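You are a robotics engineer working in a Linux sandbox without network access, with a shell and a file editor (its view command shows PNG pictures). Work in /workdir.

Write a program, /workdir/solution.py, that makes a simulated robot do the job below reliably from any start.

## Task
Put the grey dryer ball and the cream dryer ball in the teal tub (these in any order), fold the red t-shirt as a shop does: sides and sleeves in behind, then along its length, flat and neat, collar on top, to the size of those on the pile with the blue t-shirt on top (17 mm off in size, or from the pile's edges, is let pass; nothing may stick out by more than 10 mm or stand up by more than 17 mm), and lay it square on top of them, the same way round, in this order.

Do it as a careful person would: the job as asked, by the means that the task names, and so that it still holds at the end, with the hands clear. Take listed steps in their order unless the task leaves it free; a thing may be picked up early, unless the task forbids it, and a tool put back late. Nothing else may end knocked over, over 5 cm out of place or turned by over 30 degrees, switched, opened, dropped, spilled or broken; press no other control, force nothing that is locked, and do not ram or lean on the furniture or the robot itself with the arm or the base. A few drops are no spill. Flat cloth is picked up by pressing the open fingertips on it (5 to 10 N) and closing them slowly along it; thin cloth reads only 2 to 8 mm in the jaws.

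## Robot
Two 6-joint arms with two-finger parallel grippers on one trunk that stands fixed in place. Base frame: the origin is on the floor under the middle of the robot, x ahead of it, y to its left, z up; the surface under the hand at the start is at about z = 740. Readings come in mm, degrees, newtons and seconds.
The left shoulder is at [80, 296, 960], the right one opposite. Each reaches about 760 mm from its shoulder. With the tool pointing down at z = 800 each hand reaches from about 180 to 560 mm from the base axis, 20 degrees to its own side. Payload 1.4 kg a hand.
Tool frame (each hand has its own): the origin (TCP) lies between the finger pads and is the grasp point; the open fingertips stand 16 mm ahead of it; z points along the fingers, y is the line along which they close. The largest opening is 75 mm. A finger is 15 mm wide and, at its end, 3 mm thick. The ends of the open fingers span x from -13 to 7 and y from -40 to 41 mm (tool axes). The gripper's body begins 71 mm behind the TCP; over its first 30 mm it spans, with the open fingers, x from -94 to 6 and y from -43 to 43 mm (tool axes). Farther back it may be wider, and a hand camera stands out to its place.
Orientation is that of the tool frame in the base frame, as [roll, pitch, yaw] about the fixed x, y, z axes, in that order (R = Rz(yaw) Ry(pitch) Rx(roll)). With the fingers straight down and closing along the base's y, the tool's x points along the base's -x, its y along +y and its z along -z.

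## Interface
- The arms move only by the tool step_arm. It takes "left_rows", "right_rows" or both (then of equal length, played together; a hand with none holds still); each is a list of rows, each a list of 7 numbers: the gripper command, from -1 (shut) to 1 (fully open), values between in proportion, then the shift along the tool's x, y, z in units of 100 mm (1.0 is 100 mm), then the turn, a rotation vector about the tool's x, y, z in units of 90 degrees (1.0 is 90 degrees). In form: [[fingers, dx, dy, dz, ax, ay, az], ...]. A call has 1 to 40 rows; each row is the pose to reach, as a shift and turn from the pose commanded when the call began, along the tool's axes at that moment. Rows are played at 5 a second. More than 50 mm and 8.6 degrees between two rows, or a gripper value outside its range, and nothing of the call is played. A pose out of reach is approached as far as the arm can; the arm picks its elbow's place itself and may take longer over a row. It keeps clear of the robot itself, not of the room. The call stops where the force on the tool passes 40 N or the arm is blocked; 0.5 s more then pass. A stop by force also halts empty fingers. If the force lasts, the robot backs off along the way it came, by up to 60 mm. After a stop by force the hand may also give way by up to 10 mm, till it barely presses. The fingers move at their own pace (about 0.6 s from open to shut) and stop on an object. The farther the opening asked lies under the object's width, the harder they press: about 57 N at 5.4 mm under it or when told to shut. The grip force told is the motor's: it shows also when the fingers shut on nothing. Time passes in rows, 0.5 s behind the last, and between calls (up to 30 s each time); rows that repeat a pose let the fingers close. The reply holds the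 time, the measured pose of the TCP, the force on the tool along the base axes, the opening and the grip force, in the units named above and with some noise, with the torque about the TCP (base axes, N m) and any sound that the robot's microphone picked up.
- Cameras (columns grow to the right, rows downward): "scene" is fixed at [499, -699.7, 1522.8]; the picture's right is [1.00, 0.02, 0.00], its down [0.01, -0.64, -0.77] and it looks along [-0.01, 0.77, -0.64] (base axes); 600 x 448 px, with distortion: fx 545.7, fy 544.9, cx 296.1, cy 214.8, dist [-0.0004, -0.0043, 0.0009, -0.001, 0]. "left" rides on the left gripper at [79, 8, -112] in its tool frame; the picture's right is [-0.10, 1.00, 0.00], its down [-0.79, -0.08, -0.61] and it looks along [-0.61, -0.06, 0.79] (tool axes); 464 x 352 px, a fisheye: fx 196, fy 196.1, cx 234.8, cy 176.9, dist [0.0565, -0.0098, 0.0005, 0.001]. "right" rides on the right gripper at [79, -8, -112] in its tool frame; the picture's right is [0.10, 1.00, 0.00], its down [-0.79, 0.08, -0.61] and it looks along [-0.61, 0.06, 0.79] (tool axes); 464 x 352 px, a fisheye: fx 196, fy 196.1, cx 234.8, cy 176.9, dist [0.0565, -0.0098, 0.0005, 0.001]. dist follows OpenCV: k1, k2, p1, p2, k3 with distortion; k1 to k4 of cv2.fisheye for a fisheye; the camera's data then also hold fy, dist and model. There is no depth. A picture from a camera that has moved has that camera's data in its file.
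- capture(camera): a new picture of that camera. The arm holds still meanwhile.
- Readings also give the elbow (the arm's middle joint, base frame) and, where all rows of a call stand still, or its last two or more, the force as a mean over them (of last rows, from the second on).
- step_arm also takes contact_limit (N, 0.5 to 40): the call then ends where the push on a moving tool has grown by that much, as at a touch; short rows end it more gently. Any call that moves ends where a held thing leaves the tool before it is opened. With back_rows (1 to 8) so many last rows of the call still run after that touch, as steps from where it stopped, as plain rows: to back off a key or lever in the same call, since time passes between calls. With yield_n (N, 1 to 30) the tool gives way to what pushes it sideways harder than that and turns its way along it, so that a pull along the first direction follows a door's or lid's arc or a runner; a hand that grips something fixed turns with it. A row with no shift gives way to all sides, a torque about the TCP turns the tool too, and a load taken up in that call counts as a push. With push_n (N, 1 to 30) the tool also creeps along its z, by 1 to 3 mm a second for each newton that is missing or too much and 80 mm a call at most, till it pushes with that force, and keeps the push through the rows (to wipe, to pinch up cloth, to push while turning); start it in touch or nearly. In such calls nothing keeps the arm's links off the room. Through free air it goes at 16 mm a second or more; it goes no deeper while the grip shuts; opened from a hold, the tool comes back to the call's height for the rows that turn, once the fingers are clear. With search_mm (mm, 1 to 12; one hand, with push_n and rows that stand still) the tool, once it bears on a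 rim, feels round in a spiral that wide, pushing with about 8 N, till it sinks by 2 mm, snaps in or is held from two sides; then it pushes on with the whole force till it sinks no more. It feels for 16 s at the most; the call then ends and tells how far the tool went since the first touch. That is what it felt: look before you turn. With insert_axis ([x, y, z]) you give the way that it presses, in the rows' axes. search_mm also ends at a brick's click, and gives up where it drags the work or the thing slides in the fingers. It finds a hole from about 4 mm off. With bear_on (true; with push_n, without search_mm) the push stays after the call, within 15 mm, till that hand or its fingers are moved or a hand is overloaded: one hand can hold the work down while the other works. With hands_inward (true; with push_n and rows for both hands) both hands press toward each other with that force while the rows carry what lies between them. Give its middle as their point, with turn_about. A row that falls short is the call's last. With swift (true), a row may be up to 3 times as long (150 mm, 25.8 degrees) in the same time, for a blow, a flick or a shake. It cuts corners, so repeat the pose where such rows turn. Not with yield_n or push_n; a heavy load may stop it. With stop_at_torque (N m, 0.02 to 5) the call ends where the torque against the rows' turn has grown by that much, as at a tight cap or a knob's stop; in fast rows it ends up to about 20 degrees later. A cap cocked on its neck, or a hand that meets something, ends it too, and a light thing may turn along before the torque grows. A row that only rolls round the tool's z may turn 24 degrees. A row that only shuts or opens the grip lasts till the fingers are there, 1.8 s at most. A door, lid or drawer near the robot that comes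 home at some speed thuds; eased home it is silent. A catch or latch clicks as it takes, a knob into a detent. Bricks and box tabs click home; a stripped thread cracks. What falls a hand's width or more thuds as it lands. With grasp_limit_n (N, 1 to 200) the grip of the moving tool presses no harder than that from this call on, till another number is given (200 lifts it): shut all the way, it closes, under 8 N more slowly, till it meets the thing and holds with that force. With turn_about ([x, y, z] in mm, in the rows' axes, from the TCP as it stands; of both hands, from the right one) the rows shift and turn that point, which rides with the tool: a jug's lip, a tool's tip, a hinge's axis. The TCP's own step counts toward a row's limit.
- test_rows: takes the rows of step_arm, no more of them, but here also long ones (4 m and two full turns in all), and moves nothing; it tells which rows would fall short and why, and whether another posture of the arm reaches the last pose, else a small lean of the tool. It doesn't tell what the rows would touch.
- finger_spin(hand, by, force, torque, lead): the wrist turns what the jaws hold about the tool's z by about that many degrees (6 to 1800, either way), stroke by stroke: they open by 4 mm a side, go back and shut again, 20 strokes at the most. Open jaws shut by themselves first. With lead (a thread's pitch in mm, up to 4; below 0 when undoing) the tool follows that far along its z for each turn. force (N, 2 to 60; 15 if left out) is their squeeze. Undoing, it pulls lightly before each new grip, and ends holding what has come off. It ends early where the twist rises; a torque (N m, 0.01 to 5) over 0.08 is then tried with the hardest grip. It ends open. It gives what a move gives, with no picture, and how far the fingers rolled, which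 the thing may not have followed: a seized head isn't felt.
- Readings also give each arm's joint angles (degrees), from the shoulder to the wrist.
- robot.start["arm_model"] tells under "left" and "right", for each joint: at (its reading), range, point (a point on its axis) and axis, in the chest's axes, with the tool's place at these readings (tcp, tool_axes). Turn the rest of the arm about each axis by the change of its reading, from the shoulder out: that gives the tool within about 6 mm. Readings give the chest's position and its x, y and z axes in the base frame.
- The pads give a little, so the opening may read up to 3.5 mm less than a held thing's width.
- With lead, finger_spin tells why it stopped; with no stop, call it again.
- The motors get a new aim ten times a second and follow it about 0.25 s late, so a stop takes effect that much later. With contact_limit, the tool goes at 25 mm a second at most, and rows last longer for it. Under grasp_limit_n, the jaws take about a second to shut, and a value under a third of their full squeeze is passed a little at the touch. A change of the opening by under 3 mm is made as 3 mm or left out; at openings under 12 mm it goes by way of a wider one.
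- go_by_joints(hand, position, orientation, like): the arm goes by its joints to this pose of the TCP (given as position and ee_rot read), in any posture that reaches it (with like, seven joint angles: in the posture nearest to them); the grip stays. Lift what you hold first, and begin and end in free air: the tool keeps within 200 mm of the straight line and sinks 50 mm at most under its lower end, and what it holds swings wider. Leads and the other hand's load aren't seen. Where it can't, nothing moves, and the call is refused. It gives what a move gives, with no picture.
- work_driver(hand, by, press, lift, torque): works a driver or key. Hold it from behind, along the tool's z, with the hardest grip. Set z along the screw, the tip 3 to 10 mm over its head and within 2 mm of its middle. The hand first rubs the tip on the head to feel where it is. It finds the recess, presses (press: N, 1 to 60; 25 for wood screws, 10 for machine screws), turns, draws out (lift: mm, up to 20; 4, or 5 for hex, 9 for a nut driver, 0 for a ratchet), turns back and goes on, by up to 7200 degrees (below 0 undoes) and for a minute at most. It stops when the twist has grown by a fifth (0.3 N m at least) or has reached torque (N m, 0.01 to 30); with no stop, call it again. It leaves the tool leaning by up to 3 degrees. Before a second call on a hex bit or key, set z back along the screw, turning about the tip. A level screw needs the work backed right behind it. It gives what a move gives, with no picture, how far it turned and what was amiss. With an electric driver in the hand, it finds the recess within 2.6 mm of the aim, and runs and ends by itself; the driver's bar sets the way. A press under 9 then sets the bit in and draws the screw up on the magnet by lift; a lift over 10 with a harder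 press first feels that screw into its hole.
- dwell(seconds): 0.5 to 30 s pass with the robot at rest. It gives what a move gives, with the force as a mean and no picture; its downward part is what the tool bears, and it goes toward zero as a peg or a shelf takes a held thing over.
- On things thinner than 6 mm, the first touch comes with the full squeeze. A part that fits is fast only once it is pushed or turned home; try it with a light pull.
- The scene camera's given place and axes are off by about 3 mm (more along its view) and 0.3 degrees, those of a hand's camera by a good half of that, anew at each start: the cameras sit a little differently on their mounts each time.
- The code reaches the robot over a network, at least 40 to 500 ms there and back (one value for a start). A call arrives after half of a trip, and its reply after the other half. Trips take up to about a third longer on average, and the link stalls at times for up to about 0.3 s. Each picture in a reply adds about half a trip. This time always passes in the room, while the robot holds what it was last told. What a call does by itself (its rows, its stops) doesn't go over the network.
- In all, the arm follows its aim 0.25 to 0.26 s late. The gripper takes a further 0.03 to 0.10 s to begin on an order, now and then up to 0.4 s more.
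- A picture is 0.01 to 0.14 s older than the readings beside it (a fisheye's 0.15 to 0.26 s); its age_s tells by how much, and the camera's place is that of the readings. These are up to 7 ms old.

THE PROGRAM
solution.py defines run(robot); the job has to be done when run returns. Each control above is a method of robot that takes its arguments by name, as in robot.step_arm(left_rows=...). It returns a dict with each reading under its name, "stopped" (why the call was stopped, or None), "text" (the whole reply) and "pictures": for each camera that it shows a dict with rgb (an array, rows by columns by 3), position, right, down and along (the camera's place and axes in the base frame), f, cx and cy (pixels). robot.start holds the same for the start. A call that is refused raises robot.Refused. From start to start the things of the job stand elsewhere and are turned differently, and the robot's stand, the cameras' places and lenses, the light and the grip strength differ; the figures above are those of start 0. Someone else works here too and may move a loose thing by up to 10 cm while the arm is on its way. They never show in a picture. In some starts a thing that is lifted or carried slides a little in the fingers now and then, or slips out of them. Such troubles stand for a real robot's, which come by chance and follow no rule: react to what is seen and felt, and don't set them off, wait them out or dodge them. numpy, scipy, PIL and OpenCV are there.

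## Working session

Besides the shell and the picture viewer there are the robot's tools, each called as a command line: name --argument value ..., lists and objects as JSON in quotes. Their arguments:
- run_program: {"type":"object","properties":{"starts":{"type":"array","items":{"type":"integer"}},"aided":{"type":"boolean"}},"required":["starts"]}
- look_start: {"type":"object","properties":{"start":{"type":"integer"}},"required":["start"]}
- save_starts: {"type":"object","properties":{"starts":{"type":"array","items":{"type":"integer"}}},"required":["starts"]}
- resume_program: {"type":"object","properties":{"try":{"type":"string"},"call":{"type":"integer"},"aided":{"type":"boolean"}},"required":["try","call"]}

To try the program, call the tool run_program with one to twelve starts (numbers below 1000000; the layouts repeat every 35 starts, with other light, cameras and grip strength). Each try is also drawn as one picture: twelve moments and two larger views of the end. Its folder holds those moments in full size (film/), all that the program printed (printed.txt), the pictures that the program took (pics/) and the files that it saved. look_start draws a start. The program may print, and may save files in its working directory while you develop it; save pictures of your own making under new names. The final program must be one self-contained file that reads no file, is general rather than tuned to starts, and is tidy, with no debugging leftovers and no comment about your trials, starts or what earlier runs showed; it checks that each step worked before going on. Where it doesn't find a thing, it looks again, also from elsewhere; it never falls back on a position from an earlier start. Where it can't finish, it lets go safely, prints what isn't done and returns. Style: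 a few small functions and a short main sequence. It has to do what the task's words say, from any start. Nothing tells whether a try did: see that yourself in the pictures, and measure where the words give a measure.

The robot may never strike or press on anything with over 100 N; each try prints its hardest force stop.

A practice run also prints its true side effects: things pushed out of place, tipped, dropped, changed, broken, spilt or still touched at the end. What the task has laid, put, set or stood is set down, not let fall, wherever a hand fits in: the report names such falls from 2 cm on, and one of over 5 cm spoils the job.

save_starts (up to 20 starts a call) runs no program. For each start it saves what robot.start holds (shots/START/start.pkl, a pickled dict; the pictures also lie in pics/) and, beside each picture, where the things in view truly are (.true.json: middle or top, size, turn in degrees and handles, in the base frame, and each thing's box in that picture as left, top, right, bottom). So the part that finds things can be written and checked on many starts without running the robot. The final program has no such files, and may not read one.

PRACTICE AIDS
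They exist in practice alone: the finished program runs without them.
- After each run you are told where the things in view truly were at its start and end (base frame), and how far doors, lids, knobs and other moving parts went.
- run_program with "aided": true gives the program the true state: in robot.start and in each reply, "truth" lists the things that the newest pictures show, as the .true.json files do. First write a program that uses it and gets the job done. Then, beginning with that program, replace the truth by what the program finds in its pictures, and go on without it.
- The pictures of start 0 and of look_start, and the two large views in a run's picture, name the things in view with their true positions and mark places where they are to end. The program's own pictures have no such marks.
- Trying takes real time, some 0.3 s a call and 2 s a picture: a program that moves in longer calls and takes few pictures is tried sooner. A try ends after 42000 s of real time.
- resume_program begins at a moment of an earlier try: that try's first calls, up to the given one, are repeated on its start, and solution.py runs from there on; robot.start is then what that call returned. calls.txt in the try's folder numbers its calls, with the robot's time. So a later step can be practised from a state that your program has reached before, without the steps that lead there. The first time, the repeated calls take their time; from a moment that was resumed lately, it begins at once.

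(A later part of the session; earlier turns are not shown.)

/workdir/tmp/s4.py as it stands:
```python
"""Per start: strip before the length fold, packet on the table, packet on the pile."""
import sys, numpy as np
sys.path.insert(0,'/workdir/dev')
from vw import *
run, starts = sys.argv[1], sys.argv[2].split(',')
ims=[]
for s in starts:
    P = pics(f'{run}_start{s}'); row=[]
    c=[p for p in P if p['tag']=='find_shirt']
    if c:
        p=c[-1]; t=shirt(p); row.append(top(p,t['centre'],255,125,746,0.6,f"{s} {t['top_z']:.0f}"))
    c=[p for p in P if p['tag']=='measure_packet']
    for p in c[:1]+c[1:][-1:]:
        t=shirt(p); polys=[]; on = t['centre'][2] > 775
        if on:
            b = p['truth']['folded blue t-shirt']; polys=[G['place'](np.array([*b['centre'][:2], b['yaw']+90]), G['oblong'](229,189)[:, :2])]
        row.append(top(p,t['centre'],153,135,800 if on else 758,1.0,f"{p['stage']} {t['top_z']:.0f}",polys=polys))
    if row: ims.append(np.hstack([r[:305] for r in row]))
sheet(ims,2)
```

run_program --starts '[247,248,249,250,253,254,257,258,260,261,266,271]' --aided true

```text
start 247: the program ran to its end; ended at 515 s after 226 calls; force stops 0; side effects: none; picture: runs/017_start247/film.png
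truly, at the start (base frame, mm): grey dryer ball middle [357.0, 220.0, 764.0], turned -102.0 degrees; teal tub top [420.0, 330.0, 744.0], turned -90.0 degrees; cream dryer ball middle [499.0, -374.0, 764.0], turned -101.0 degrees; red t-shirt middle [406.0, -20.0, 742.0], its own corners (two of the hem, then the upper outer ends) [[174.0, -187.0, 742.0], [175.0, 146.0, 742.0], [521.0, 232.0, 743.0], [521.0, -273.0, 743.0]], the middle of its top edge [609.0, -20.0, 742.0], 100% lying open; folded blue t-shirt middle [286.0, -370.0, 771.0], turned -90.0 degrees; folded yellow t-shirt middle [285.0, -367.0, 750.0], turned -92.0 degrees; teal tub middle [420.0, 330.0, 762.0], turned -90.0 degrees
truly, at the end (base frame, mm): grey dryer ball middle [467.0, 332.0, 768.0], turned -37.0 degrees; teal tub top [420.0, 330.0, 744.0], turned -90.0 degrees; cream dryer ball middle [374.0, 332.0, 768.0], turned -13.0 degrees; red t-shirt middle [287.0, -372.0, 792.0], its own corners (two of the hem, then the upper outer ends) [[339.0, -356.0, 790.0], [338.0, -391.0, 791.0], [355.0, -329.0, 794.0], [352.0, -415.0, 786.0]], the middle of its top edge [406.0, -382.0, 770.0], 29% lying open; folded blue t-shirt middle [286.0, -370.0, 771.0], turned -90.0 degrees; folded yellow t-shirt middle [285.0, -367.0, 750.0], turned -92.0 degrees; teal tub middle [420.0, 330.0, 762.0], turned -90.0 degrees

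start 248: the program ran to its end; ended at 534 s after 214 calls; force stops 0; side effects: none; picture: runs/017_start248/film.png
truly, at the start (base frame, mm): grey dryer ball middle [413.0, 252.0, 764.0], turned -108.0 degrees; teal tub top [520.0, 380.0, 744.0], turned -90.0 degrees; cream dryer ball middle [617.0, -267.0, 764.0], turned -96.0 degrees; red t-shirt middle [506.0, 30.0, 742.0], its own corners (two of the hem, then the upper outer ends) [[274.0, -137.0, 742.0], [275.0, 196.0, 742.0], [621.0, 282.0, 743.0], [621.0, -223.0, 743.0]], the middle of its top edge [709.0, 30.0, 742.0], 100% lying open; folded blue t-shirt middle [385.0, -367.0, 771.0], turned -87.0 degrees; folded yellow t-shirt middle [385.0, -362.0, 750.0], turned -89.0 degrees; teal tub middle [520.0, 380.0, 762.0], turned -90.0 degrees
truly, at the end (base frame, mm): grey dryer ball middle [566.0, 380.0, 768.0], turned -102.0 degrees; teal tub top [520.0, 380.0, 744.0], turned -90.0 degrees; cream dryer ball middle [475.0, 384.0, 769.0], turned -19.0 degrees; red t-shirt middle [381.0, -367.0, 792.0], its own corners (two of the hem, then the upper outer ends) [[427.0, -347.0, 790.0], [426.0, -388.0, 789.0], [394.0, -375.0, 787.0], [455.0, -409.0, 796.0]], the middle of its top edge [509.0, -370.0, 766.0], 30% lying open; folded blue t-shirt middle [386.0, -367.0, 771.0], turned -87.0 degrees; folded yellow t-shirt middle [385.0, -362.0, 750.0], turned -89.0 degrees; teal tub middle [520.0, 380.0, 762.0], turned -90.0 degrees

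start 249: the program ran to its end; ended at 501 s after 216 calls; force stops 0; side effects: none; picture: runs/017_start249/film.png
truly, at the start (base frame, mm): grey dryer ball middle [224.0, 248.0, 764.0], turned -76.0 degrees; teal tub top [420.0, 380.0, 744.0], turned -90.0 degrees; cream dryer ball middle [461.0, -359.0, 764.0], turned -99.0 degrees; red t-shirt middle [406.0, 30.0, 742.0], its own corners (two of the hem, then the upper outer ends) [[174.0, -137.0, 742.0], [175.0, 196.0, 742.0], [521.0, 282.0, 743.0], [521.0, -223.0, 743.0]], the middle of its top edge [609.0, 30.0, 742.0], 100% lying open; folded blue t-shirt middle [279.0, -367.0, 771.0], turned -88.0 degrees; folded yellow t-shirt middle [278.0, -364.0, 750.0], turned -91.0 degrees; teal tub middle [420.0, 380.0, 762.0], turned -90.0 degrees
truly, at the end (base frame, mm): grey dryer ball middle [375.0, 379.0, 768.0], turned -59.0 degrees; teal tub top [420.0, 380.0, 744.0], turned -90.0 degrees; cream dryer ball middle [470.0, 379.0, 768.0], turned -12.0 degrees; red t-shirt middle [277.0, -366.0, 792.0], its own corners (two of the hem, then the upper outer ends) [[318.0, -354.0, 789.0], [337.0, -376.0, 790.0], [344.0, -315.0, 783.0], [347.0, -405.0, 798.0]], the middle of its top edge [402.0, -362.0, 772.0], 30% lying open; folded blue t-shirt middle [279.0, -368.0, 771.0], turned -88.0 degrees; folded yellow t-shirt middle [278.0, -364.0, 750.0], turned -91.0 degrees; teal tub middle [420.0, 380.0, 762.0], turned -90.0 degrees

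start 250: the program ran to its end; ended at 482 s after 227 calls; force stops 0; side effects: none; picture: runs/017_start250/film.png
truly, at the start (base frame, mm): grey dryer ball middle [385.0, 298.0, 764.0], turned -102.0 degrees; teal tub top [420.0, 430.0, 744.0], turned -90.0 degrees; cream dryer ball middle [494.0, -268.0, 764.0], turned -87.0 degrees; red t-shirt middle [406.0, 80.0, 742.0], its own corners (two of the hem, then the upper outer ends) [[174.0, -87.0, 742.0], [175.0, 246.0, 742.0], [521.0, 332.0, 743.0], [521.0, -173.0, 743.0]], the middle of its top edge [609.0, 80.0, 742.0], 100% lying open; folded blue t-shirt middle [287.0, -266.0, 771.0], turned -87.0 degrees; folded yellow t-shirt middle [287.0, -261.0, 750.0], turned -89.0 degrees; teal tub middle [420.0, 430.0, 762.0], turned -90.0 degrees
truly, at the end (base frame, mm): grey dryer ball middle [387.0, 439.0, 769.0], turned -94.0 degrees; cream dryer ball middle [463.0, 433.0, 768.0], turned -12.0 degrees; red t-shirt middle [281.0, -265.0, 793.0], its own corners (two of the hem, then the upper outer ends) [[332.0, -239.0, 789.0], [334.0, -282.0, 790.0], [344.0, -236.0, 785.0], [346.0, -300.0, 797.0]], the middle of its top edge [397.0, -255.0, 783.0], 29% lying open; teal tub middle [420.0, 430.0, 762.0], turned -90.0 degrees; folded blue t-shirt middle [286.0, -266.0, 771.0], turned -87.0 degrees; folded yellow t-shirt middle [287.0, -261.0, 750.0], turned -89.0 degrees

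start 253: the program ran to its end; ended at 440 s after 207 calls; force stops 0; side effects: none; picture: runs/017_start253/film.png
truly, at the start (base frame, mm): grey dryer ball middle [370.0, 246.0, 764.0], turned -102.0 degrees; teal tub top [420.0, 380.0, 744.0], turned -90.0 degrees; cream dryer ball middle [502.0, -294.0, 764.0], turned -56.0 degrees; red t-shirt middle [406.0, 30.0, 742.0], its own corners (two of the hem, then the upper outer ends) [[174.0, -137.0, 742.0], [175.0, 196.0, 742.0], [521.0, 282.0, 743.0], [521.0, -223.0, 743.0]], the middle of its top edge [609.0, 30.0, 742.0], 100% lying open; folded blue t-shirt middle [279.0, -341.0, 771.0], turned -89.0 degrees; folded yellow t-shirt middle [277.0, -338.0, 750.0], turned -92.0 degrees; teal tub middle [420.0, 380.0, 762.0], turned -90.0 degrees
truly, at the end (base frame, mm): grey dryer ball middle [465.0, 380.0, 768.0], turned -92.0 degrees; teal tub top [420.0, 380.0, 744.0], turned -90.0 degrees; cream dryer ball middle [373.0, 380.0, 768.0], turned 23.0 degrees; red t-shirt middle [282.0, -338.0, 792.0], its own corners (two of the hem, then the upper outer ends) [[340.0, -302.0, 790.0], [342.0, -342.0, 790.0], [343.0, -296.0, 793.0], [337.0, -387.0, 797.0]], the middle of its top edge [401.0, -333.0, 770.0], 29% lying open; folded blue t-shirt middle [279.0, -341.0, 771.0], turned -89.0 degrees; folded yellow t-shirt middle [277.0, -338.0, 750.0], turned -92.0 degrees; teal tub middle [420.0, 380.0, 762.0], turned -90.0 degrees

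start 254: the program ran to its end; ended at 434 s after 197 calls; force stops 0; side effects: none; picture: runs/017_start254/film.png
truly, at the start (base frame, mm): grey dryer ball middle [416.0, 258.0, 764.0], turned -88.0 degrees; teal tub top [470.0, 380.0, 744.0], turned -90.0 degrees; cream dryer ball middle [620.0, -266.0, 764.0], turned -116.0 degrees; red t-shirt middle [456.0, 30.0, 742.0], its own corners (two of the hem, then the upper outer ends) [[224.0, -137.0, 742.0], [225.0, 196.0, 742.0], [571.0, 282.0, 743.0], [571.0, -223.0, 743.0]], the middle of its top edge [659.0, 30.0, 742.0], 100% lying open; folded blue t-shirt middle [338.0, -333.0, 771.0], turned -89.0 degrees; folded yellow t-shirt middle [336.0, -330.0, 750.0], turned -91.0 degrees; teal tub middle [470.0, 380.0, 762.0], turned -90.0 degrees
truly, at the end (base frame, mm): grey dryer ball middle [423.0, 380.0, 768.0], turned -56.0 degrees; cream dryer ball middle [501.0, 383.0, 769.0], turned -34.0 degrees; red t-shirt middle [333.0, -332.0, 793.0], its own corners (two of the hem, then the upper outer ends) [[410.0, -307.0, 790.0], [414.0, -343.0, 791.0], [389.0, -293.0, 791.0], [380.0, -381.0, 796.0]], the middle of its top edge [446.0, -335.0, 777.0], 28% lying open; folded blue t-shirt middle [328.0, -334.0, 771.0], turned -88.0 degrees; folded yellow t-shirt middle [335.0, -330.0, 750.0], turned -91.0 degrees; teal tub middle [470.0, 380.0, 762.0], turned -90.0 degrees

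start 257: the program ran to its end; ended at 476 s after 217 calls; force stops 0; side effects: none; picture: runs/017_start257/film.png
truly, at the start (base frame, mm): grey dryer ball middle [476.0, 268.0, 764.0], turned -104.0 degrees; teal tub top [520.0, 380.0, 744.0], turned -90.0 degrees; cream dryer ball middle [676.0, -262.0, 764.0], turned -1.0 degrees; red t-shirt middle [506.0, 30.0, 742.0], its own corners (two of the hem, then the upper outer ends) [[274.0, -137.0, 742.0], [275.0, 196.0, 742.0], [621.0, 282.0, 743.0], [621.0, -223.0, 743.0]], the middle of its top edge [709.0, 30.0, 742.0], 100% lying open; folded blue t-shirt middle [381.0, -299.0, 771.0], turned -88.0 degrees; folded yellow t-shirt middle [379.0, -295.0, 750.0], turned -91.0 degrees; teal tub middle [520.0, 380.0, 762.0], turned -90.0 degrees
truly, at the end (base frame, mm): grey dryer ball middle [565.0, 382.0, 768.0], turned -52.0 degrees; teal tub top [520.0, 380.0, 744.0], turned -90.0 degrees; cream dryer ball middle [470.0, 380.0, 769.0], turned 43.0 degrees; red t-shirt middle [377.0, -300.0, 794.0], its own corners (two of the hem, then the upper outer ends) [[422.0, -282.0, 790.0], [424.0, -310.0, 801.0], [439.0, -284.0, 783.0], [448.0, -342.0, 800.0]], the middle of its top edge [502.0, -305.0, 772.0], 30% lying open; folded blue t-shirt middle [381.0, -298.0, 771.0], turned -88.0 degrees; folded yellow t-shirt middle [379.0, -295.0, 750.0], turned -91.0 degrees; teal tub middle [520.0, 380.0, 762.0], turned -90.0 degrees

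start 258: the program ran to its end; ended at 474 s after 214 calls; force stops 0; side effects: none; picture: runs/017_start258/film.png
truly, at the start (base frame, mm): grey dryer ball middle [286.0, 153.0, 764.0], turned -114.0 degrees; teal tub top [420.0, 280.0, 744.0], turned -90.0 degrees; cream dryer ball middle [613.0, -303.0, 764.0], turned 95.0 degrees; red t-shirt middle [406.0, -70.0, 742.0], its own corners (two of the hem, then the upper outer ends) [[174.0, -237.0, 742.0], [175.0, 96.0, 742.0], [521.0, 182.0, 743.0], [521.0, -323.0, 743.0]], the middle of its top edge [609.0, -70.0, 742.0], 100% lying open; folded blue t-shirt middle [293.0, -447.0, 771.0], turned -85.0 degrees; folded yellow t-shirt middle [294.0, -441.0, 750.0], turned -88.0 degrees; teal tub middle [420.0, 280.0, 762.0], turned -90.0 degrees
truly, at the end (base frame, mm): cream dryer ball middle [370.0, 277.0, 769.0], turned 174.0 degrees; red t-shirt middle [289.0, -447.0, 793.0], its own corners (two of the hem, then the upper outer ends) [[351.0, -421.0, 790.0], [360.0, -457.0, 791.0], [334.0, -402.0, 796.0], [306.0, -447.0, 786.0]], the middle of its top edge [411.0, -452.0, 783.0], 30% lying open; folded blue t-shirt middle [293.0, -446.0, 771.0], turned -85.0 degrees; folded yellow t-shirt middle [294.0, -441.0, 750.0], turned -88.0 degrees; teal tub middle [420.0, 280.0, 762.0], turned -90.0 degrees

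start 260: the program ran to its end; ended at 446 s after 222 calls; force stops 0; side effects: none; picture: runs/017_start260/film.png
truly, at the start (base frame, mm): grey dryer ball middle [343.0, 161.0, 764.0], turned -110.0 degrees; teal tub top [520.0, 280.0, 744.0], turned -90.0 degrees; cream dryer ball middle [685.0, -429.0, 764.0], turned 177.0 degrees; red t-shirt middle [506.0, -70.0, 742.0], its own corners (two of the hem, then the upper outer ends) [[274.0, -237.0, 742.0], [275.0, 96.0, 742.0], [621.0, 182.0, 743.0], [621.0, -323.0, 743.0]], the middle of its top edge [709.0, -70.0, 742.0], 100% lying open; folded blue t-shirt middle [390.0, -438.0, 771.0], turned -85.0 degrees; folded yellow t-shirt middle [391.0, -431.0, 750.0], turned -87.0 degrees; teal tub middle [520.0, 280.0, 762.0], turned -90.0 degrees
truly, at the end (base frame, mm): grey dryer ball middle [562.0, 279.0, 768.0], turned -82.0 degrees; cream dryer ball middle [472.0, 279.0, 769.0], turned -92.0 degrees; red t-shirt middle [389.0, -435.0, 791.0], its own corners (two of the hem, then the upper outer ends) [[418.0, -396.0, 790.0], [426.0, -439.0, 789.0], [457.0, -377.0, 787.0], [477.0, -461.0, 783.0]], the middle of its top edge [512.0, -439.0, 759.0], 31% lying open; folded blue t-shirt middle [390.0, -438.0, 771.0], turned -85.0 degrees; folded yellow t-shirt middle [391.0, -431.0, 750.0], turned -87.0 degrees; teal tub middle [520.0, 280.0, 762.0], turned -90.0 degrees

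start 261: the program ran to its end; ended at 460 s after 198 calls; force stops 0; side effects: none; picture: runs/017_start261/film.png
truly, at the start (base frame, mm): grey dryer ball middle [307.0, 191.0, 764.0], turned -98.0 degrees; teal tub top [420.0, 330.0, 744.0], turned -90.0 degrees; cream dryer ball middle [480.0, -375.0, 764.0], turned -97.0 degrees; red t-shirt middle [406.0, -20.0, 742.0], its own corners (two of the hem, then the upper outer ends) [[175.0, -187.0, 742.0], [175.0, 146.0, 742.0], [521.0, 232.0, 743.0], [521.0, -272.0, 743.0]], the middle of its top edge [609.0, -20.0, 742.0], 100% lying open; folded blue t-shirt middle [289.0, -389.0, 771.0], turned -88.0 degrees; folded yellow t-shirt middle [287.0, -386.0, 750.0], turned -91.0 degrees; teal tub middle [420.0, 330.0, 762.0], turned -90.0 degrees
truly, at the end (base frame, mm): grey dryer ball middle [378.0, 331.0, 768.0], turned -75.0 degrees; teal tub top [420.0, 330.0, 744.0], turned -90.0 degrees; cream dryer ball middle [457.0, 331.0, 768.0], turned -2.0 degrees; red t-shirt middle [284.0, -383.0, 793.0], its own corners (two of the hem, then the upper outer ends) [[348.0, -359.0, 792.0], [350.0, -392.0, 790.0], [335.0, -325.0, 798.0], [328.0, -406.0, 790.0]], the middle of its top edge [407.0, -387.0, 779.0], 29% lying open; folded blue t-shirt middle [288.0, -389.0, 771.0], turned -88.0 degrees; folded yellow t-shirt middle [287.0, -386.0, 750.0], turned -91.0 degrees; teal tub middle [420.0, 330.0, 762.0], turned -90.0 degrees

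start 266: the program ran to its end; ended at 446 s after 186 calls; force stops 0; side effects: none; picture: runs/017_start266/film.png
truly, at the start (base frame, mm): grey dryer ball middle [367.0, 169.0, 764.0], turned -113.0 degrees; teal tub top [470.0, 280.0, 744.0], turned -90.0 degrees; cream dryer ball middle [394.0, -300.0, 764.0], turned -102.0 degrees; red t-shirt middle [456.0, -70.0, 742.0], its own corners (two of the hem, then the upper outer ends) [[224.0, -237.0, 742.0], [225.0, 96.0, 742.0], [571.0, 182.0, 743.0], [571.0, -323.0, 743.0]], the middle of its top edge [659.0, -70.0, 742.0], 100% lying open; folded blue t-shirt middle [327.0, -479.0, 771.0], turned -89.0 degrees; folded yellow t-shirt middle [326.0, -476.0, 750.0], turned -92.0 degrees; teal tub middle [470.0, 280.0, 762.0], turned -90.0 degrees
truly, at the end (base frame, mm): grey dryer ball middle [504.0, 280.0, 768.0], turned -115.0 degrees; teal tub top [470.0, 280.0, 744.0], turned -90.0 degrees; cream dryer ball middle [420.0, 280.0, 769.0], turned -22.0 degrees; red t-shirt middle [324.0, -478.0, 792.0], its own corners (two of the hem, then the upper outer ends) [[388.0, -450.0, 790.0], [393.0, -484.0, 789.0], [374.0, -432.0, 797.0], [385.0, -516.0, 795.0]], the middle of its top edge [439.0, -492.0, 769.0], 29% lying open; folded blue t-shirt middle [318.0, -480.0, 771.0], turned -89.0 degrees; folded yellow t-shirt middle [325.0, -477.0, 750.0], turned -92.0 degrees; teal tub middle [470.0, 280.0, 762.0], turned -90.0 degrees

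start 271: the program ran to its end; ended at 470 s after 190 calls; force stops 0; side effects: none; picture: runs/017_start271/film.png
truly, at the start (base frame, mm): grey dryer ball middle [372.0, 187.0, 764.0], turned -74.0 degrees; teal tub top [470.0, 330.0, 744.0], turned -90.0 degrees; cream dryer ball middle [403.0, -240.0, 764.0], turned -57.0 degrees; red t-shirt middle [456.0, -20.0, 742.0], its own corners (two of the hem, then the upper outer ends) [[224.0, -187.0, 742.0], [225.0, 146.0, 742.0], [571.0, 232.0, 743.0], [571.0, -273.0, 743.0]], the middle of its top edge [659.0, -20.0, 742.0], 100% lying open; teal tub middle [470.0, 330.0, 762.0], turned -90.0 degrees; folded blue t-shirt middle [336.0, -424.0, 771.0], turned -90.0 degrees; folded yellow t-shirt middle [334.0, -422.0, 750.0], turned -93.0 degrees
truly, at the end (base frame, mm): grey dryer ball middle [516.0, 332.0, 768.0], turned -55.0 degrees; cream dryer ball middle [421.0, 330.0, 768.0], turned 13.0 degrees; red t-shirt middle [332.0, -422.0, 793.0], its own corners (two of the hem, then the upper outer ends) [[394.0, -408.0, 790.0], [395.0, -449.0, 791.0], [388.0, -375.0, 797.0], [375.0, -453.0, 790.0]], the middle of its top edge [456.0, -426.0, 776.0], 31% lying open; folded blue t-shirt middle [336.0, -424.0, 771.0], turned -90.0 degrees; folded yellow t-shirt middle [334.0, -422.0, 750.0], turned -93.0 degrees; teal tub middle [470.0, 330.0, 762.0], turned -90.0 degrees
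```

```bash
cd /workdir && python tmp/s4.py 017 247,248,249,250,253,254 && cp v/a.png v/a1.png && python tmp/s4.py 017 257,258,260,261,266,271 && cp v/a.png v/a2.png; for s in 247 248 249 250 253 254 257 258 260 261 266 271; do echo "#### $s $(grep -o '^V [0-9]* {[^}]*}' runs/017_start$s/log.txt)"; grep -E "^  packet|OFF|PILE|TROUBLE|nudge \[|^== (draw|square)|TEXT" runs/017_start$s/log.txt | cut -c1-170; done
```

```text
/workdir/v/a.png (921, 1384, 3)
/workdir/v/a.png (921, 1384, 3)
#### 247 V 2 {'drop': 25, 'watch': True, 'lift': 53}
  packet [423.4  37.9  -3.1] [231.6 188.1] tips [ -3.1 241.8 -97.5  97.8]
  packet [ 431.4 -372.1    2.7] [231.6 187. ] tips [ -3.2 242.1 -97.3  98.2]
  OFF [ 0.8 -0.   1.5]
  PILE [ 284.  -372.3    1.2] goal [ 168.  -374.8    1.2]
== draw [415.1|3295]
  packet [ 176.2 -372.3   -3.5] [215.7 183.6] tips [ -4.3 224.2 -95.7  96.8]
  OFF [ 7.9 -6.8 -4.7]
== square [447.8|3854]
  nudge [ 217.7 -430.   790. ] [0. 0. 0.] 0
  nudge [ 224.5 -320.2  790. ] [0. 0. 0.] 0
  packet [ 174.3 -370.7   -3.8] [217.  183.3] tips [ -2.6 225.1 -95.6  96.6]
  OFF [ 6.  -5.6 -5. ]
  nudge [ 309.  -379.6  790. ] [-9.1 11.6  0. ] 4.9780289457040965
  packet [ 174.3 -370.3   -3.2] [217.2 183.1] tips [ -1.6 224.7 -95.   95.8]
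  OFF [ 6.  -4.2 -4.4]
  nudge [ 309.1 -377.9  790. ] [-9.7  9.5  0. ] 4.423789960749161
  packet [ 174.  -370.3   -2.8] [218.1 182.7] tips [ -1.8 225.6 -93.9  95.5]
  OFF [ 5.8 -3.3 -4. ]
  nudge [ 308.8 -376.8  790. ] [-9.6  8.1  0. ] 3.9686746838150384
  packet [ 173.4 -369.9   -2.4] [219. 182.] tips [ -1.8 226.6 -93.4  95.2]
  OFF [ 5.3 -2.2 -3.6]
#### 248 V 3 {'drop': 25, 'lift': 75, 'press_yaw': -90, 'spot': 120}
  packet [419.1 -26.2   1.3] [235.6 185.7] tips [ -3.  247.3 -96.3  95.9]
  packet [ 540.4 -360.1    6.3] [227.3 185. ] tips [ -2.7 237.4 -95.4  95.8]
  OFF [7.1 2.  1.3]
  PILE [ 387.4 -372.9    5. ] goal [ 271.2 -383.     5. ]
== draw [436.1|3343]
  packet [ 266.8 -374.8   -2.2] [227.8 180.5] tips [ -1.4 234.9 -92.7  94.2]
  OFF [-4.5 -5.2 -7.2]
== square [469.8|4088]
  nudge [ 309.6 -431.5  790. ] [0. 0. 0.] 0
  nudge [ 313.9 -321.5  790. ] [0. 0. 0.] 0
  packet [ 263.9 -374.2   -3.1] [230.3 180.4] tips [ -3.1 236.3 -93.1  94.8]
  OFF [-7.6 -5.9 -8. ]
  nudge [ 383.7 -380.6  790. ] [10.3 11.7  0. ] 8.03961737912573
  packet [ 267.6 -373.5   -1.5] [228.4 179.6] tips [ -3.2 235.4 -92.7  95.2]
  OFF [-3.4 -2.6 -6.5]
  nudge [ 387.6 -376.6  790. ] [6.2 8.  0. ] 6.481985622739302
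  packet [ 269.5 -374.5    0.5] [225.8 178.3] tips [ -3.3 233.1 -93.3  95.8]
  OFF [-1.2 -0.  -4.5]
  nudge [ 389.5 -373.5  790. ] [5.1 4.  0. ] 4.529940420054231
  packet [ 269.8 -374.5    0.6] [225.6 177.8] tips [ -2.7 232.7 -93.7  95.4]
  OFF [-0.9  0.3 -4.4]
#### 249 V 4 {'drop': 25, 'cap': 95, 'lift': 100}
  TEXT travel/play ["left hand out of reach, approached as far as the arm can: row 10 (row 10: the arm would meet the robot's body; short by 7.0 mm and 0.0 degrees)"]
  TEXT travel/play ["left hand out of reach, approached as far as the arm can: row 1 (row 1: the arm would meet the robot's body; short by 7.0 mm and 0.0 degrees)"]
  TEXT travel/play ["left hand out of reach, approached as far as the arm can: row 1 (row 1: the arm would meet the robot's body; short by 7.0 mm and 0.0 degrees)"]
  TEXT travel/play ["left hand out of reach, approached as far as the arm can: row 10 (row 10: the arm would meet the robot's body; short by 4.0 mm and 0.0 degrees)"]
  TEXT travel/play ["left hand out of reach, approached as far as the arm can: row 1 (row 1: the arm would meet the robot's body; short by 10.0 mm and 1.0 degrees)"]
  TEXT travel/play ["left hand out of reach, approached as far as the arm can: row 1 (row 1: the arm would meet the robot's body; short by 9.0 mm and 1.0 degrees)"]
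  TEXT take_ball/play ["left hand out of reach, approached as far as the arm can: row 1 (row 1: the arm would meet the robot's body; short by 33.0 mm and 1.0 degrees)"]
  packet [422.9 -19.3   1.9] [230.  182.7] tips [ -1.2 241.3 -95.4  96.8]
  packet [ 440.5 -352.7    2.2] [227.  185.6] tips [ -0.9 238.7 -96.3  97.3]
  OFF [11.1  7.2 -0.7]
  PILE [ 283.5 -369.2    2.9] goal [ 168.1 -375.     2.9]
== draw [426.7|3297]
  packet [ 174.5 -368.4    1.1] [220.2 182.3] tips [ -2.6 232.  -95.8  96.3]
  OFF [ 6.6  2.8 -1.8]
== square [461.0|3936]
  nudge [ 220.6 -422.5  790. ] [0. 0. 0.] 0
  nudge [ 218.4 -312.6  790. ] [0. 0. 0.] 0
  packet [ 172.7 -369.     1.8] [220.6 183. ] tips [ -2.4 232.1 -96.4  96.2]
  OFF [ 4.8  3.6 -1.1]
  nudge [ 232.7 -367.1  790. ] [-8.1 -8.4  0. ] 1.1132128579830578
  packet [ 170.  -375.3    2.7] [222.4 182.7] tips [ -2.6 234.1 -95.9  96.8]
  OFF [ 1.9 -0.7 -0.1]
#### 250 V 5 {'drop': 45, 'watch': True, 'lift': 75, 'hitch': 9}
  packet [411.3  54.3  -6.6] [230.1 188.4] tips [ -2.2 242.4 -96.3  95.9]
  packet [ 430.3 -253.3    4.8] [231.7 186. ] tips [ -3.6 244.7 -95.6  96.4]
  OFF [-2.8  2.4  0.3]
  PILE [ 287.2 -266.5    4.5] goal [ 168.7 -276.     4.5]
== draw [385.2|3350]
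  packet [ 175.5 -275.    10.3] [221.2 181.1] tips [ -0.1 230.5 -94.   92.7]
  OFF [ 6.2 11.5  5.8]
== square [416.0|3941]
  nudge [ 229.6 -321.   790. ] [0. 0. 0.] 0
  nudge [ 209.9 -212.8  790. ] [0. 0. 0.] 0
  packet [ 176.6 -273.4   10. ] [219.6 181.9] tips [  0.4 228.6 -94.6  93.8]
  OFF [ 7.6 12.4  5.5]
  nudge [ 309.6 -249.9  790. ] [ -8.2 -19.9   0. ] -5.462935260106548
  packet [ 178.  -275.7    7.4] [218.3 181.4] tips [ -1.3 227.1 -94.4  94.6]
  OFF [9.1 5.  2.9]
  nudge [ 311.8 -258.3  790. ] [-12.4 -10.1   0. ] -2.8727833899917528
  packet [ 178.  -274.6    6.1] [217.6 180. ] tips [ -0.  226.7 -93.8  93.4]
  OFF [9.3 3.5 1.5]
  nudge [ 312.2 -260.4  790. ] [-13.3  -7.3   0. ] -1.5093103416424754
  packet [ 179.2 -274.2    5.4] [214.4 178.3] tips [  0.1 224.  -92.7  92.5]
  OFF [10.5  2.7  0.9]
#### 253 V 8 {'drop': 45, 'lift': 100, 'hitch': 9, 'press_yaw': -90, 'spot': 120}
  packet [408.  -14.7   0.6] [231.2 185.1] tips [ -2.2 242.5 -95.5  94.7]
  packet [ 428.9 -334.2    1.4] [230.6 185.1] tips [ -2.8 243.5 -95.   95.6]
  OFF [ 5.4  4.2 -0.6]
  PILE [ 277.3 -344.9    2. ] goal [ 168.1 -348.8    2. ]
== draw [366.7|3016]
  packet [ 179.9 -345.1    6.7] [205.7 180. ] tips [ -4.  217.9 -94.6  92.5]
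  OFF [11.5 12.2  4.7]
== square [400.7|3516]
  nudge [ 231.  -394.5  790. ] [0. 0. 0.] 0
  nudge [ 218.1 -285.2  790. ] [0. 0. 0.] 0
  packet [ 180.4 -345.4    7. ] [205.  180.5] tips [ -3.5 216.7 -94.5  93.4]
  OFF [12.  12.3  4.9]
  nudge [ 299.5 -330.9  790. ] [-14.7 -17.5   0. ] -4.940724145030941
  packet [ 174.6 -343.7    4.6] [210.1 182.4] tips [ -4.7 221.6 -94.5  93.8]
  OFF [6.6 9.8 2.6]
  nudge [ 294.2 -334.   790. ] [ -8.8 -14.8   0. ] -2.5960540389415314
  packet [ 170.6 -344.6    2.7] [213.5 185.4] tips [ -4.  222.7 -95.4  96.6]
  OFF [2.6 5.3 0.6]
#### 254 V 9 {'drop': 45, 'cap': 95, 'lift': 53, 'hitch': 9}
  packet [425.   13.8  -2.6] [213.1 188. ] tips [ -2.2 223.4 -98.2  96.9]
  packet [ 499.8 -329.1    3.1] [211.3 183.9] tips [ -3.  221.9 -97.   96. ]
  OFF [11.6  0.1  0.5]
  PILE [ 341.8 -335.7    2.7] goal [ 233.3 -340.8    2.7]
== draw [370.9|3256]
  packet [ 229.9 -340.7    0.8] [208.8 181.6] tips [ -1.8 218.3 -97.4  95.4]
  OFF [-3.4 -3.3 -1.9]
== square [399.5|3738]
  nudge [ 275.6 -395.   790. ] [0. 0. 0.] 0
  nudge [ 274.2 -285.1  790. ] [0. 0. 0.] 0
  packet [ 228.1 -340.9    0.8] [210.6 181.3] tips [ -6.3 220.1 -97.3  94.7]
  OFF [-5.2 -3.4 -1.9]
  nudge [ 363.1 -339.   790. ] [8.7 7.8 0. ] 1.8748377638598015
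  packet [ 228.9 -341.5    1.5] [211.  181.4] tips [ -6.3 220.  -95.8  93.9]
  OFF [-4.4 -2.7 -1.2]
#### 257 V 12 {'drop': 45, 'sum': 380, 'lift': 100, 'pat_u': 35}
  packet [431.    7.6   2.8] [231.3 187.7] tips [ -2.9 242.4 -97.2  96. ]
  packet [ 540.7 -296.9    3.2] [225.6 188.3] tips [ -3.1 236.4 -97.5  96.8]
  OFF [12.1  0.4  0.6]
  PILE [ 382.3 -303.2    2.6] goal [ 266.6 -308.4    2.6]
== draw [379.4|3222]
  packet [ 261.9 -309.7   -1.4] [229.4 181.3] tips [ -2.5 234.7 -95.   94.1]
  OFF [-4.9 -8.7 -4. ]
== square [409.7|3732]
  nudge [ 295.6 -365.5  790. ] [0. 0. 0.] 0
  nudge [ 298.3 -255.5  790. ] [0. 0. 0.] 0
  packet [ 259.9 -308.4   -1.7] [231.3 180.2] tips [ -3.1 237.  -95.1  94.1]
  OFF [-7.  -8.  -4.3]
  nudge [ 394.8 -312.5  790. ] [ 9.3 14.3  0. ] 4.293842444431164
  packet [ 263.6 -307.9   -0.4] [227.6 180.4] tips [ -2.4 234.3 -96.4  93.8]
  OFF [-3. -5. -3.]
  nudge [ 398.6 -308.8  790. ] [ 4.8 11.   0. ] 2.969067439300204
  packet [ 264.  -307.3   -0. ] [227.  179.5] tips [ -2.8 234.7 -97.1  93.2]
  OFF [-2.6 -3.8 -2.6]
  nudge [ 399.  -307.4  790. ] [4.5 9.6 0. ] 2.602407947950695
  packet [ 264.5 -306.8    0.5] [226.6 179. ] tips [ -3.4 233.5 -97.   93.5]
  OFF [-2.1 -2.4 -2.1]
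#### 258 V 13 {'drop': 70, 'sum': 380, 'lift': 75, 'pat_u': 35}
  packet [433.8 -16.2   1.4] [213.7 189.7] tips [ -2.2 224.8 -98.2  96.8]
  packet [ 441.  -434.4    4.5] [213.5 192.1] tips [  -2.3  225.3 -100.2   98.4]
  OFF [ 3.5  3.3 -0.5]
  PILE [ 291.9 -451.7    5. ] goal [ 182.5 -461.2    5. ]
== draw [421.7|3275]
  packet [ 179.4 -459.3    2.3] [219.  190.8] tips [ -3.  225.8 -97.7  97.8]
  OFF [-3.  -3.  -2.7]
== square [438.8|3733]
  nudge [ 216.6 -512.9  790. ] [0. 0. 0.] 0
  nudge [ 212.2 -402.9  790. ] [0. 0. 0.] 0
  packet [ 178.3 -459.8    2.3] [219.5 189.6] tips [ -1.4 226.8 -97.3  97.3]
  OFF [-4.2 -3.4 -2.7]
  nudge [ 313.2 -454.4  790. ] [6.9 8.9 0. ] 2.6984387346669507
  packet [ 179.2 -459.8    3. ] [219.7 188.5] tips [ -1.7 226.6 -97.5  96.5]
  OFF [-3.2 -2.2 -2. ]
#### 260 V 15 {'drop': 25, 'sum': 380, 'watch': True, 'lift': 100, 'hitch': 9, 'press_yaw': -90, 'spot': 120}
  packet [412.1  -5.1   1.4] [245.7 188.7] tips [ -2.4 256.2 -96.4  96.5]
  packet [ 548.5 -427.9    8.9] [239.5 189.8] tips [ -1.2 248.9 -97.6  97.5]
  OFF [10.3  0.   1.7]
  PILE [ 392.4 -444.2    7.2] goal [ 270.6 -459.5    7.2]
== draw [378.6|3406]
  packet [ 273.  -456.5    3.3] [228.7 178.8] tips [ -6.5 237.2 -92.   96. ]
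  OFF [ 2.5 -4.8 -3.9]
== square [394.7|3915]
  nudge [ 321.  -508.8  790. ] [0. 0. 0.] 0
  nudge [ 314.8 -399.   790. ] [0. 0. 0.] 0
  packet [ 270.1 -456.6    3.2] [229.6 179.2] tips [ -4.9 237.8 -92.8  96.8]
  OFF [-0.4 -4.7 -4. ]
  nudge [ 389.9 -450.   790. ] [-0.4 10.5  0. ] 3.9884939039700953
  packet [ 271.6 -456.6    3.5] [228.6 177.1] tips [ -5.4 238.4 -92.7  95.6]
  OFF [ 1.2 -4.2 -3.6]
  nudge [ 391.4 -449.2  790. ] [-3.5  9.4  0. ] 3.644728567369498
  packet [ 272.5 -456.5    4. ] [227.5 175.4] tips [ -6.3 237.3 -92.4  95.3]
  OFF [ 2.1 -3.3 -3.1]
  nudge [ 392.2 -448.   790. ] [-5.4  7.6  0. ] 3.1289389557838376
  packet [ 272.3 -456.3    4.2] [227.6 173.8] tips [ -6.1 238.6 -91.7  93.7]
  OFF [ 2.  -2.8 -3. ]
#### 261 V 16 {'drop': 45, 'sum': 380, 'cap': 95, 'lift': 75, 'hitch': 9, 'pat_u': 35}
  packet [428.7  20.4  -1. ] [221.9 182.9] tips [ -1.1 233.2 -94.4  93.9]
  packet [ 432.  -386.     2.6] [220.7 181.9] tips [ -1.9 231.9 -93.9  94.1]
  OFF [1.4 0.9 0. ]
  PILE [ 284.2 -393.6    2.6] goal [ 171.  -398.7    2.6]
== draw [395.1|3110]
  packet [ 171.6 -393.3    2.9] [218.4 182.8] tips [ -1.8 227.  -93.8  94.9]
  OFF [0.9 6.  0.3]
== square [422.9|3693]
  nudge [ 209.4 -446.4  790. ] [0. 0. 0.] 0
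  nudge [ 203.8 -336.6  790. ] [0. 0. 0.] 0
  packet [ 169.7 -392.5    2.9] [220.4 182.5] tips [ -1.4 229.  -94.2  95.2]
  OFF [-1.1  6.9  0.4]
  nudge [ 304.5 -385.6  790. ] [  2.4 -11.9   0. ] -0.35569565484672694
  packet [ 170.1 -393.7    2.5] [220.3 182. ] tips [ -1.7 228.1 -94.1  94.7]
  OFF [-0.7  4.9 -0.1]
#### 266 V 21 {'drop': 25, 'sum': 400, 'lift': 53, 'hitch': 9}
  packet [411.   -2.8   1.8] [222.9 188.7] tips [ -1.8 234.8 -97.5  95.8]
  packet [ 477.1 -480.7    2.3] [217.3 188.1] tips [ -2.  228.  -97.6  95.9]
  OFF [ 5.2 -0.   0.5]
  PILE [ 325.5 -484.5    1.8] goal [ 213.9 -488.     1.8]
== draw [402.2|3306]
  packet [ 215.7 -484.3    0.3] [208.8 183. ] tips [ -3.2 216.5 -95.4  95.1]
  OFF [ 1.9  0.8 -1.5]
== square [422.0|3884]
  nudge [ 261. -539.  790.] [0. 0. 0.] 0
  nudge [ 260.4 -429.   790. ] [0. 0. 0.] 0
  packet [ 211.9 -485.4    0.1] [210.6 183.7] tips [ -2.  218.9 -96.   96.7]
  OFF [-1.9 -0.5 -1.7]
#### 271 V 26 {'drop': 45, 'bite': 26, 'lift': 75, 'press_yaw': -90, 'spot': 120}
  packet [428.5   7.9   3.1] [226.8 194.6] tips [ -1.9 238.1 -99.2  98.7]
  packet [ 489.3 -427.6    1. ] [224.5 194.2] tips [ -3.4 235.9 -98.6  99.5]
  OFF [ 5.  -2.8  0.3]
  PILE [ 337.8 -426.2    0.7] goal [ 222.5 -427.7    0.7]
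== draw [426.5|3307]
  packet [ 224.4 -421.9   -0.6] [220.6 190.7] tips [ -1.6 228.6 -98.   98.4]
  OFF [ 1.9  3.3 -1.3]
== square [446.4|3823]
  nudge [ 268.8 -477.3  790. ] [0. 0. 0.] 0
  nudge [ 270.  -367.3  790. ] [0. 0. 0.] 0
  packet [ 221.8 -422.9   -0.6] [222.5 189.9] tips [ -1.1 230.1 -97.9  98.5]
  OFF [-0.7  2.1 -1.4]
```

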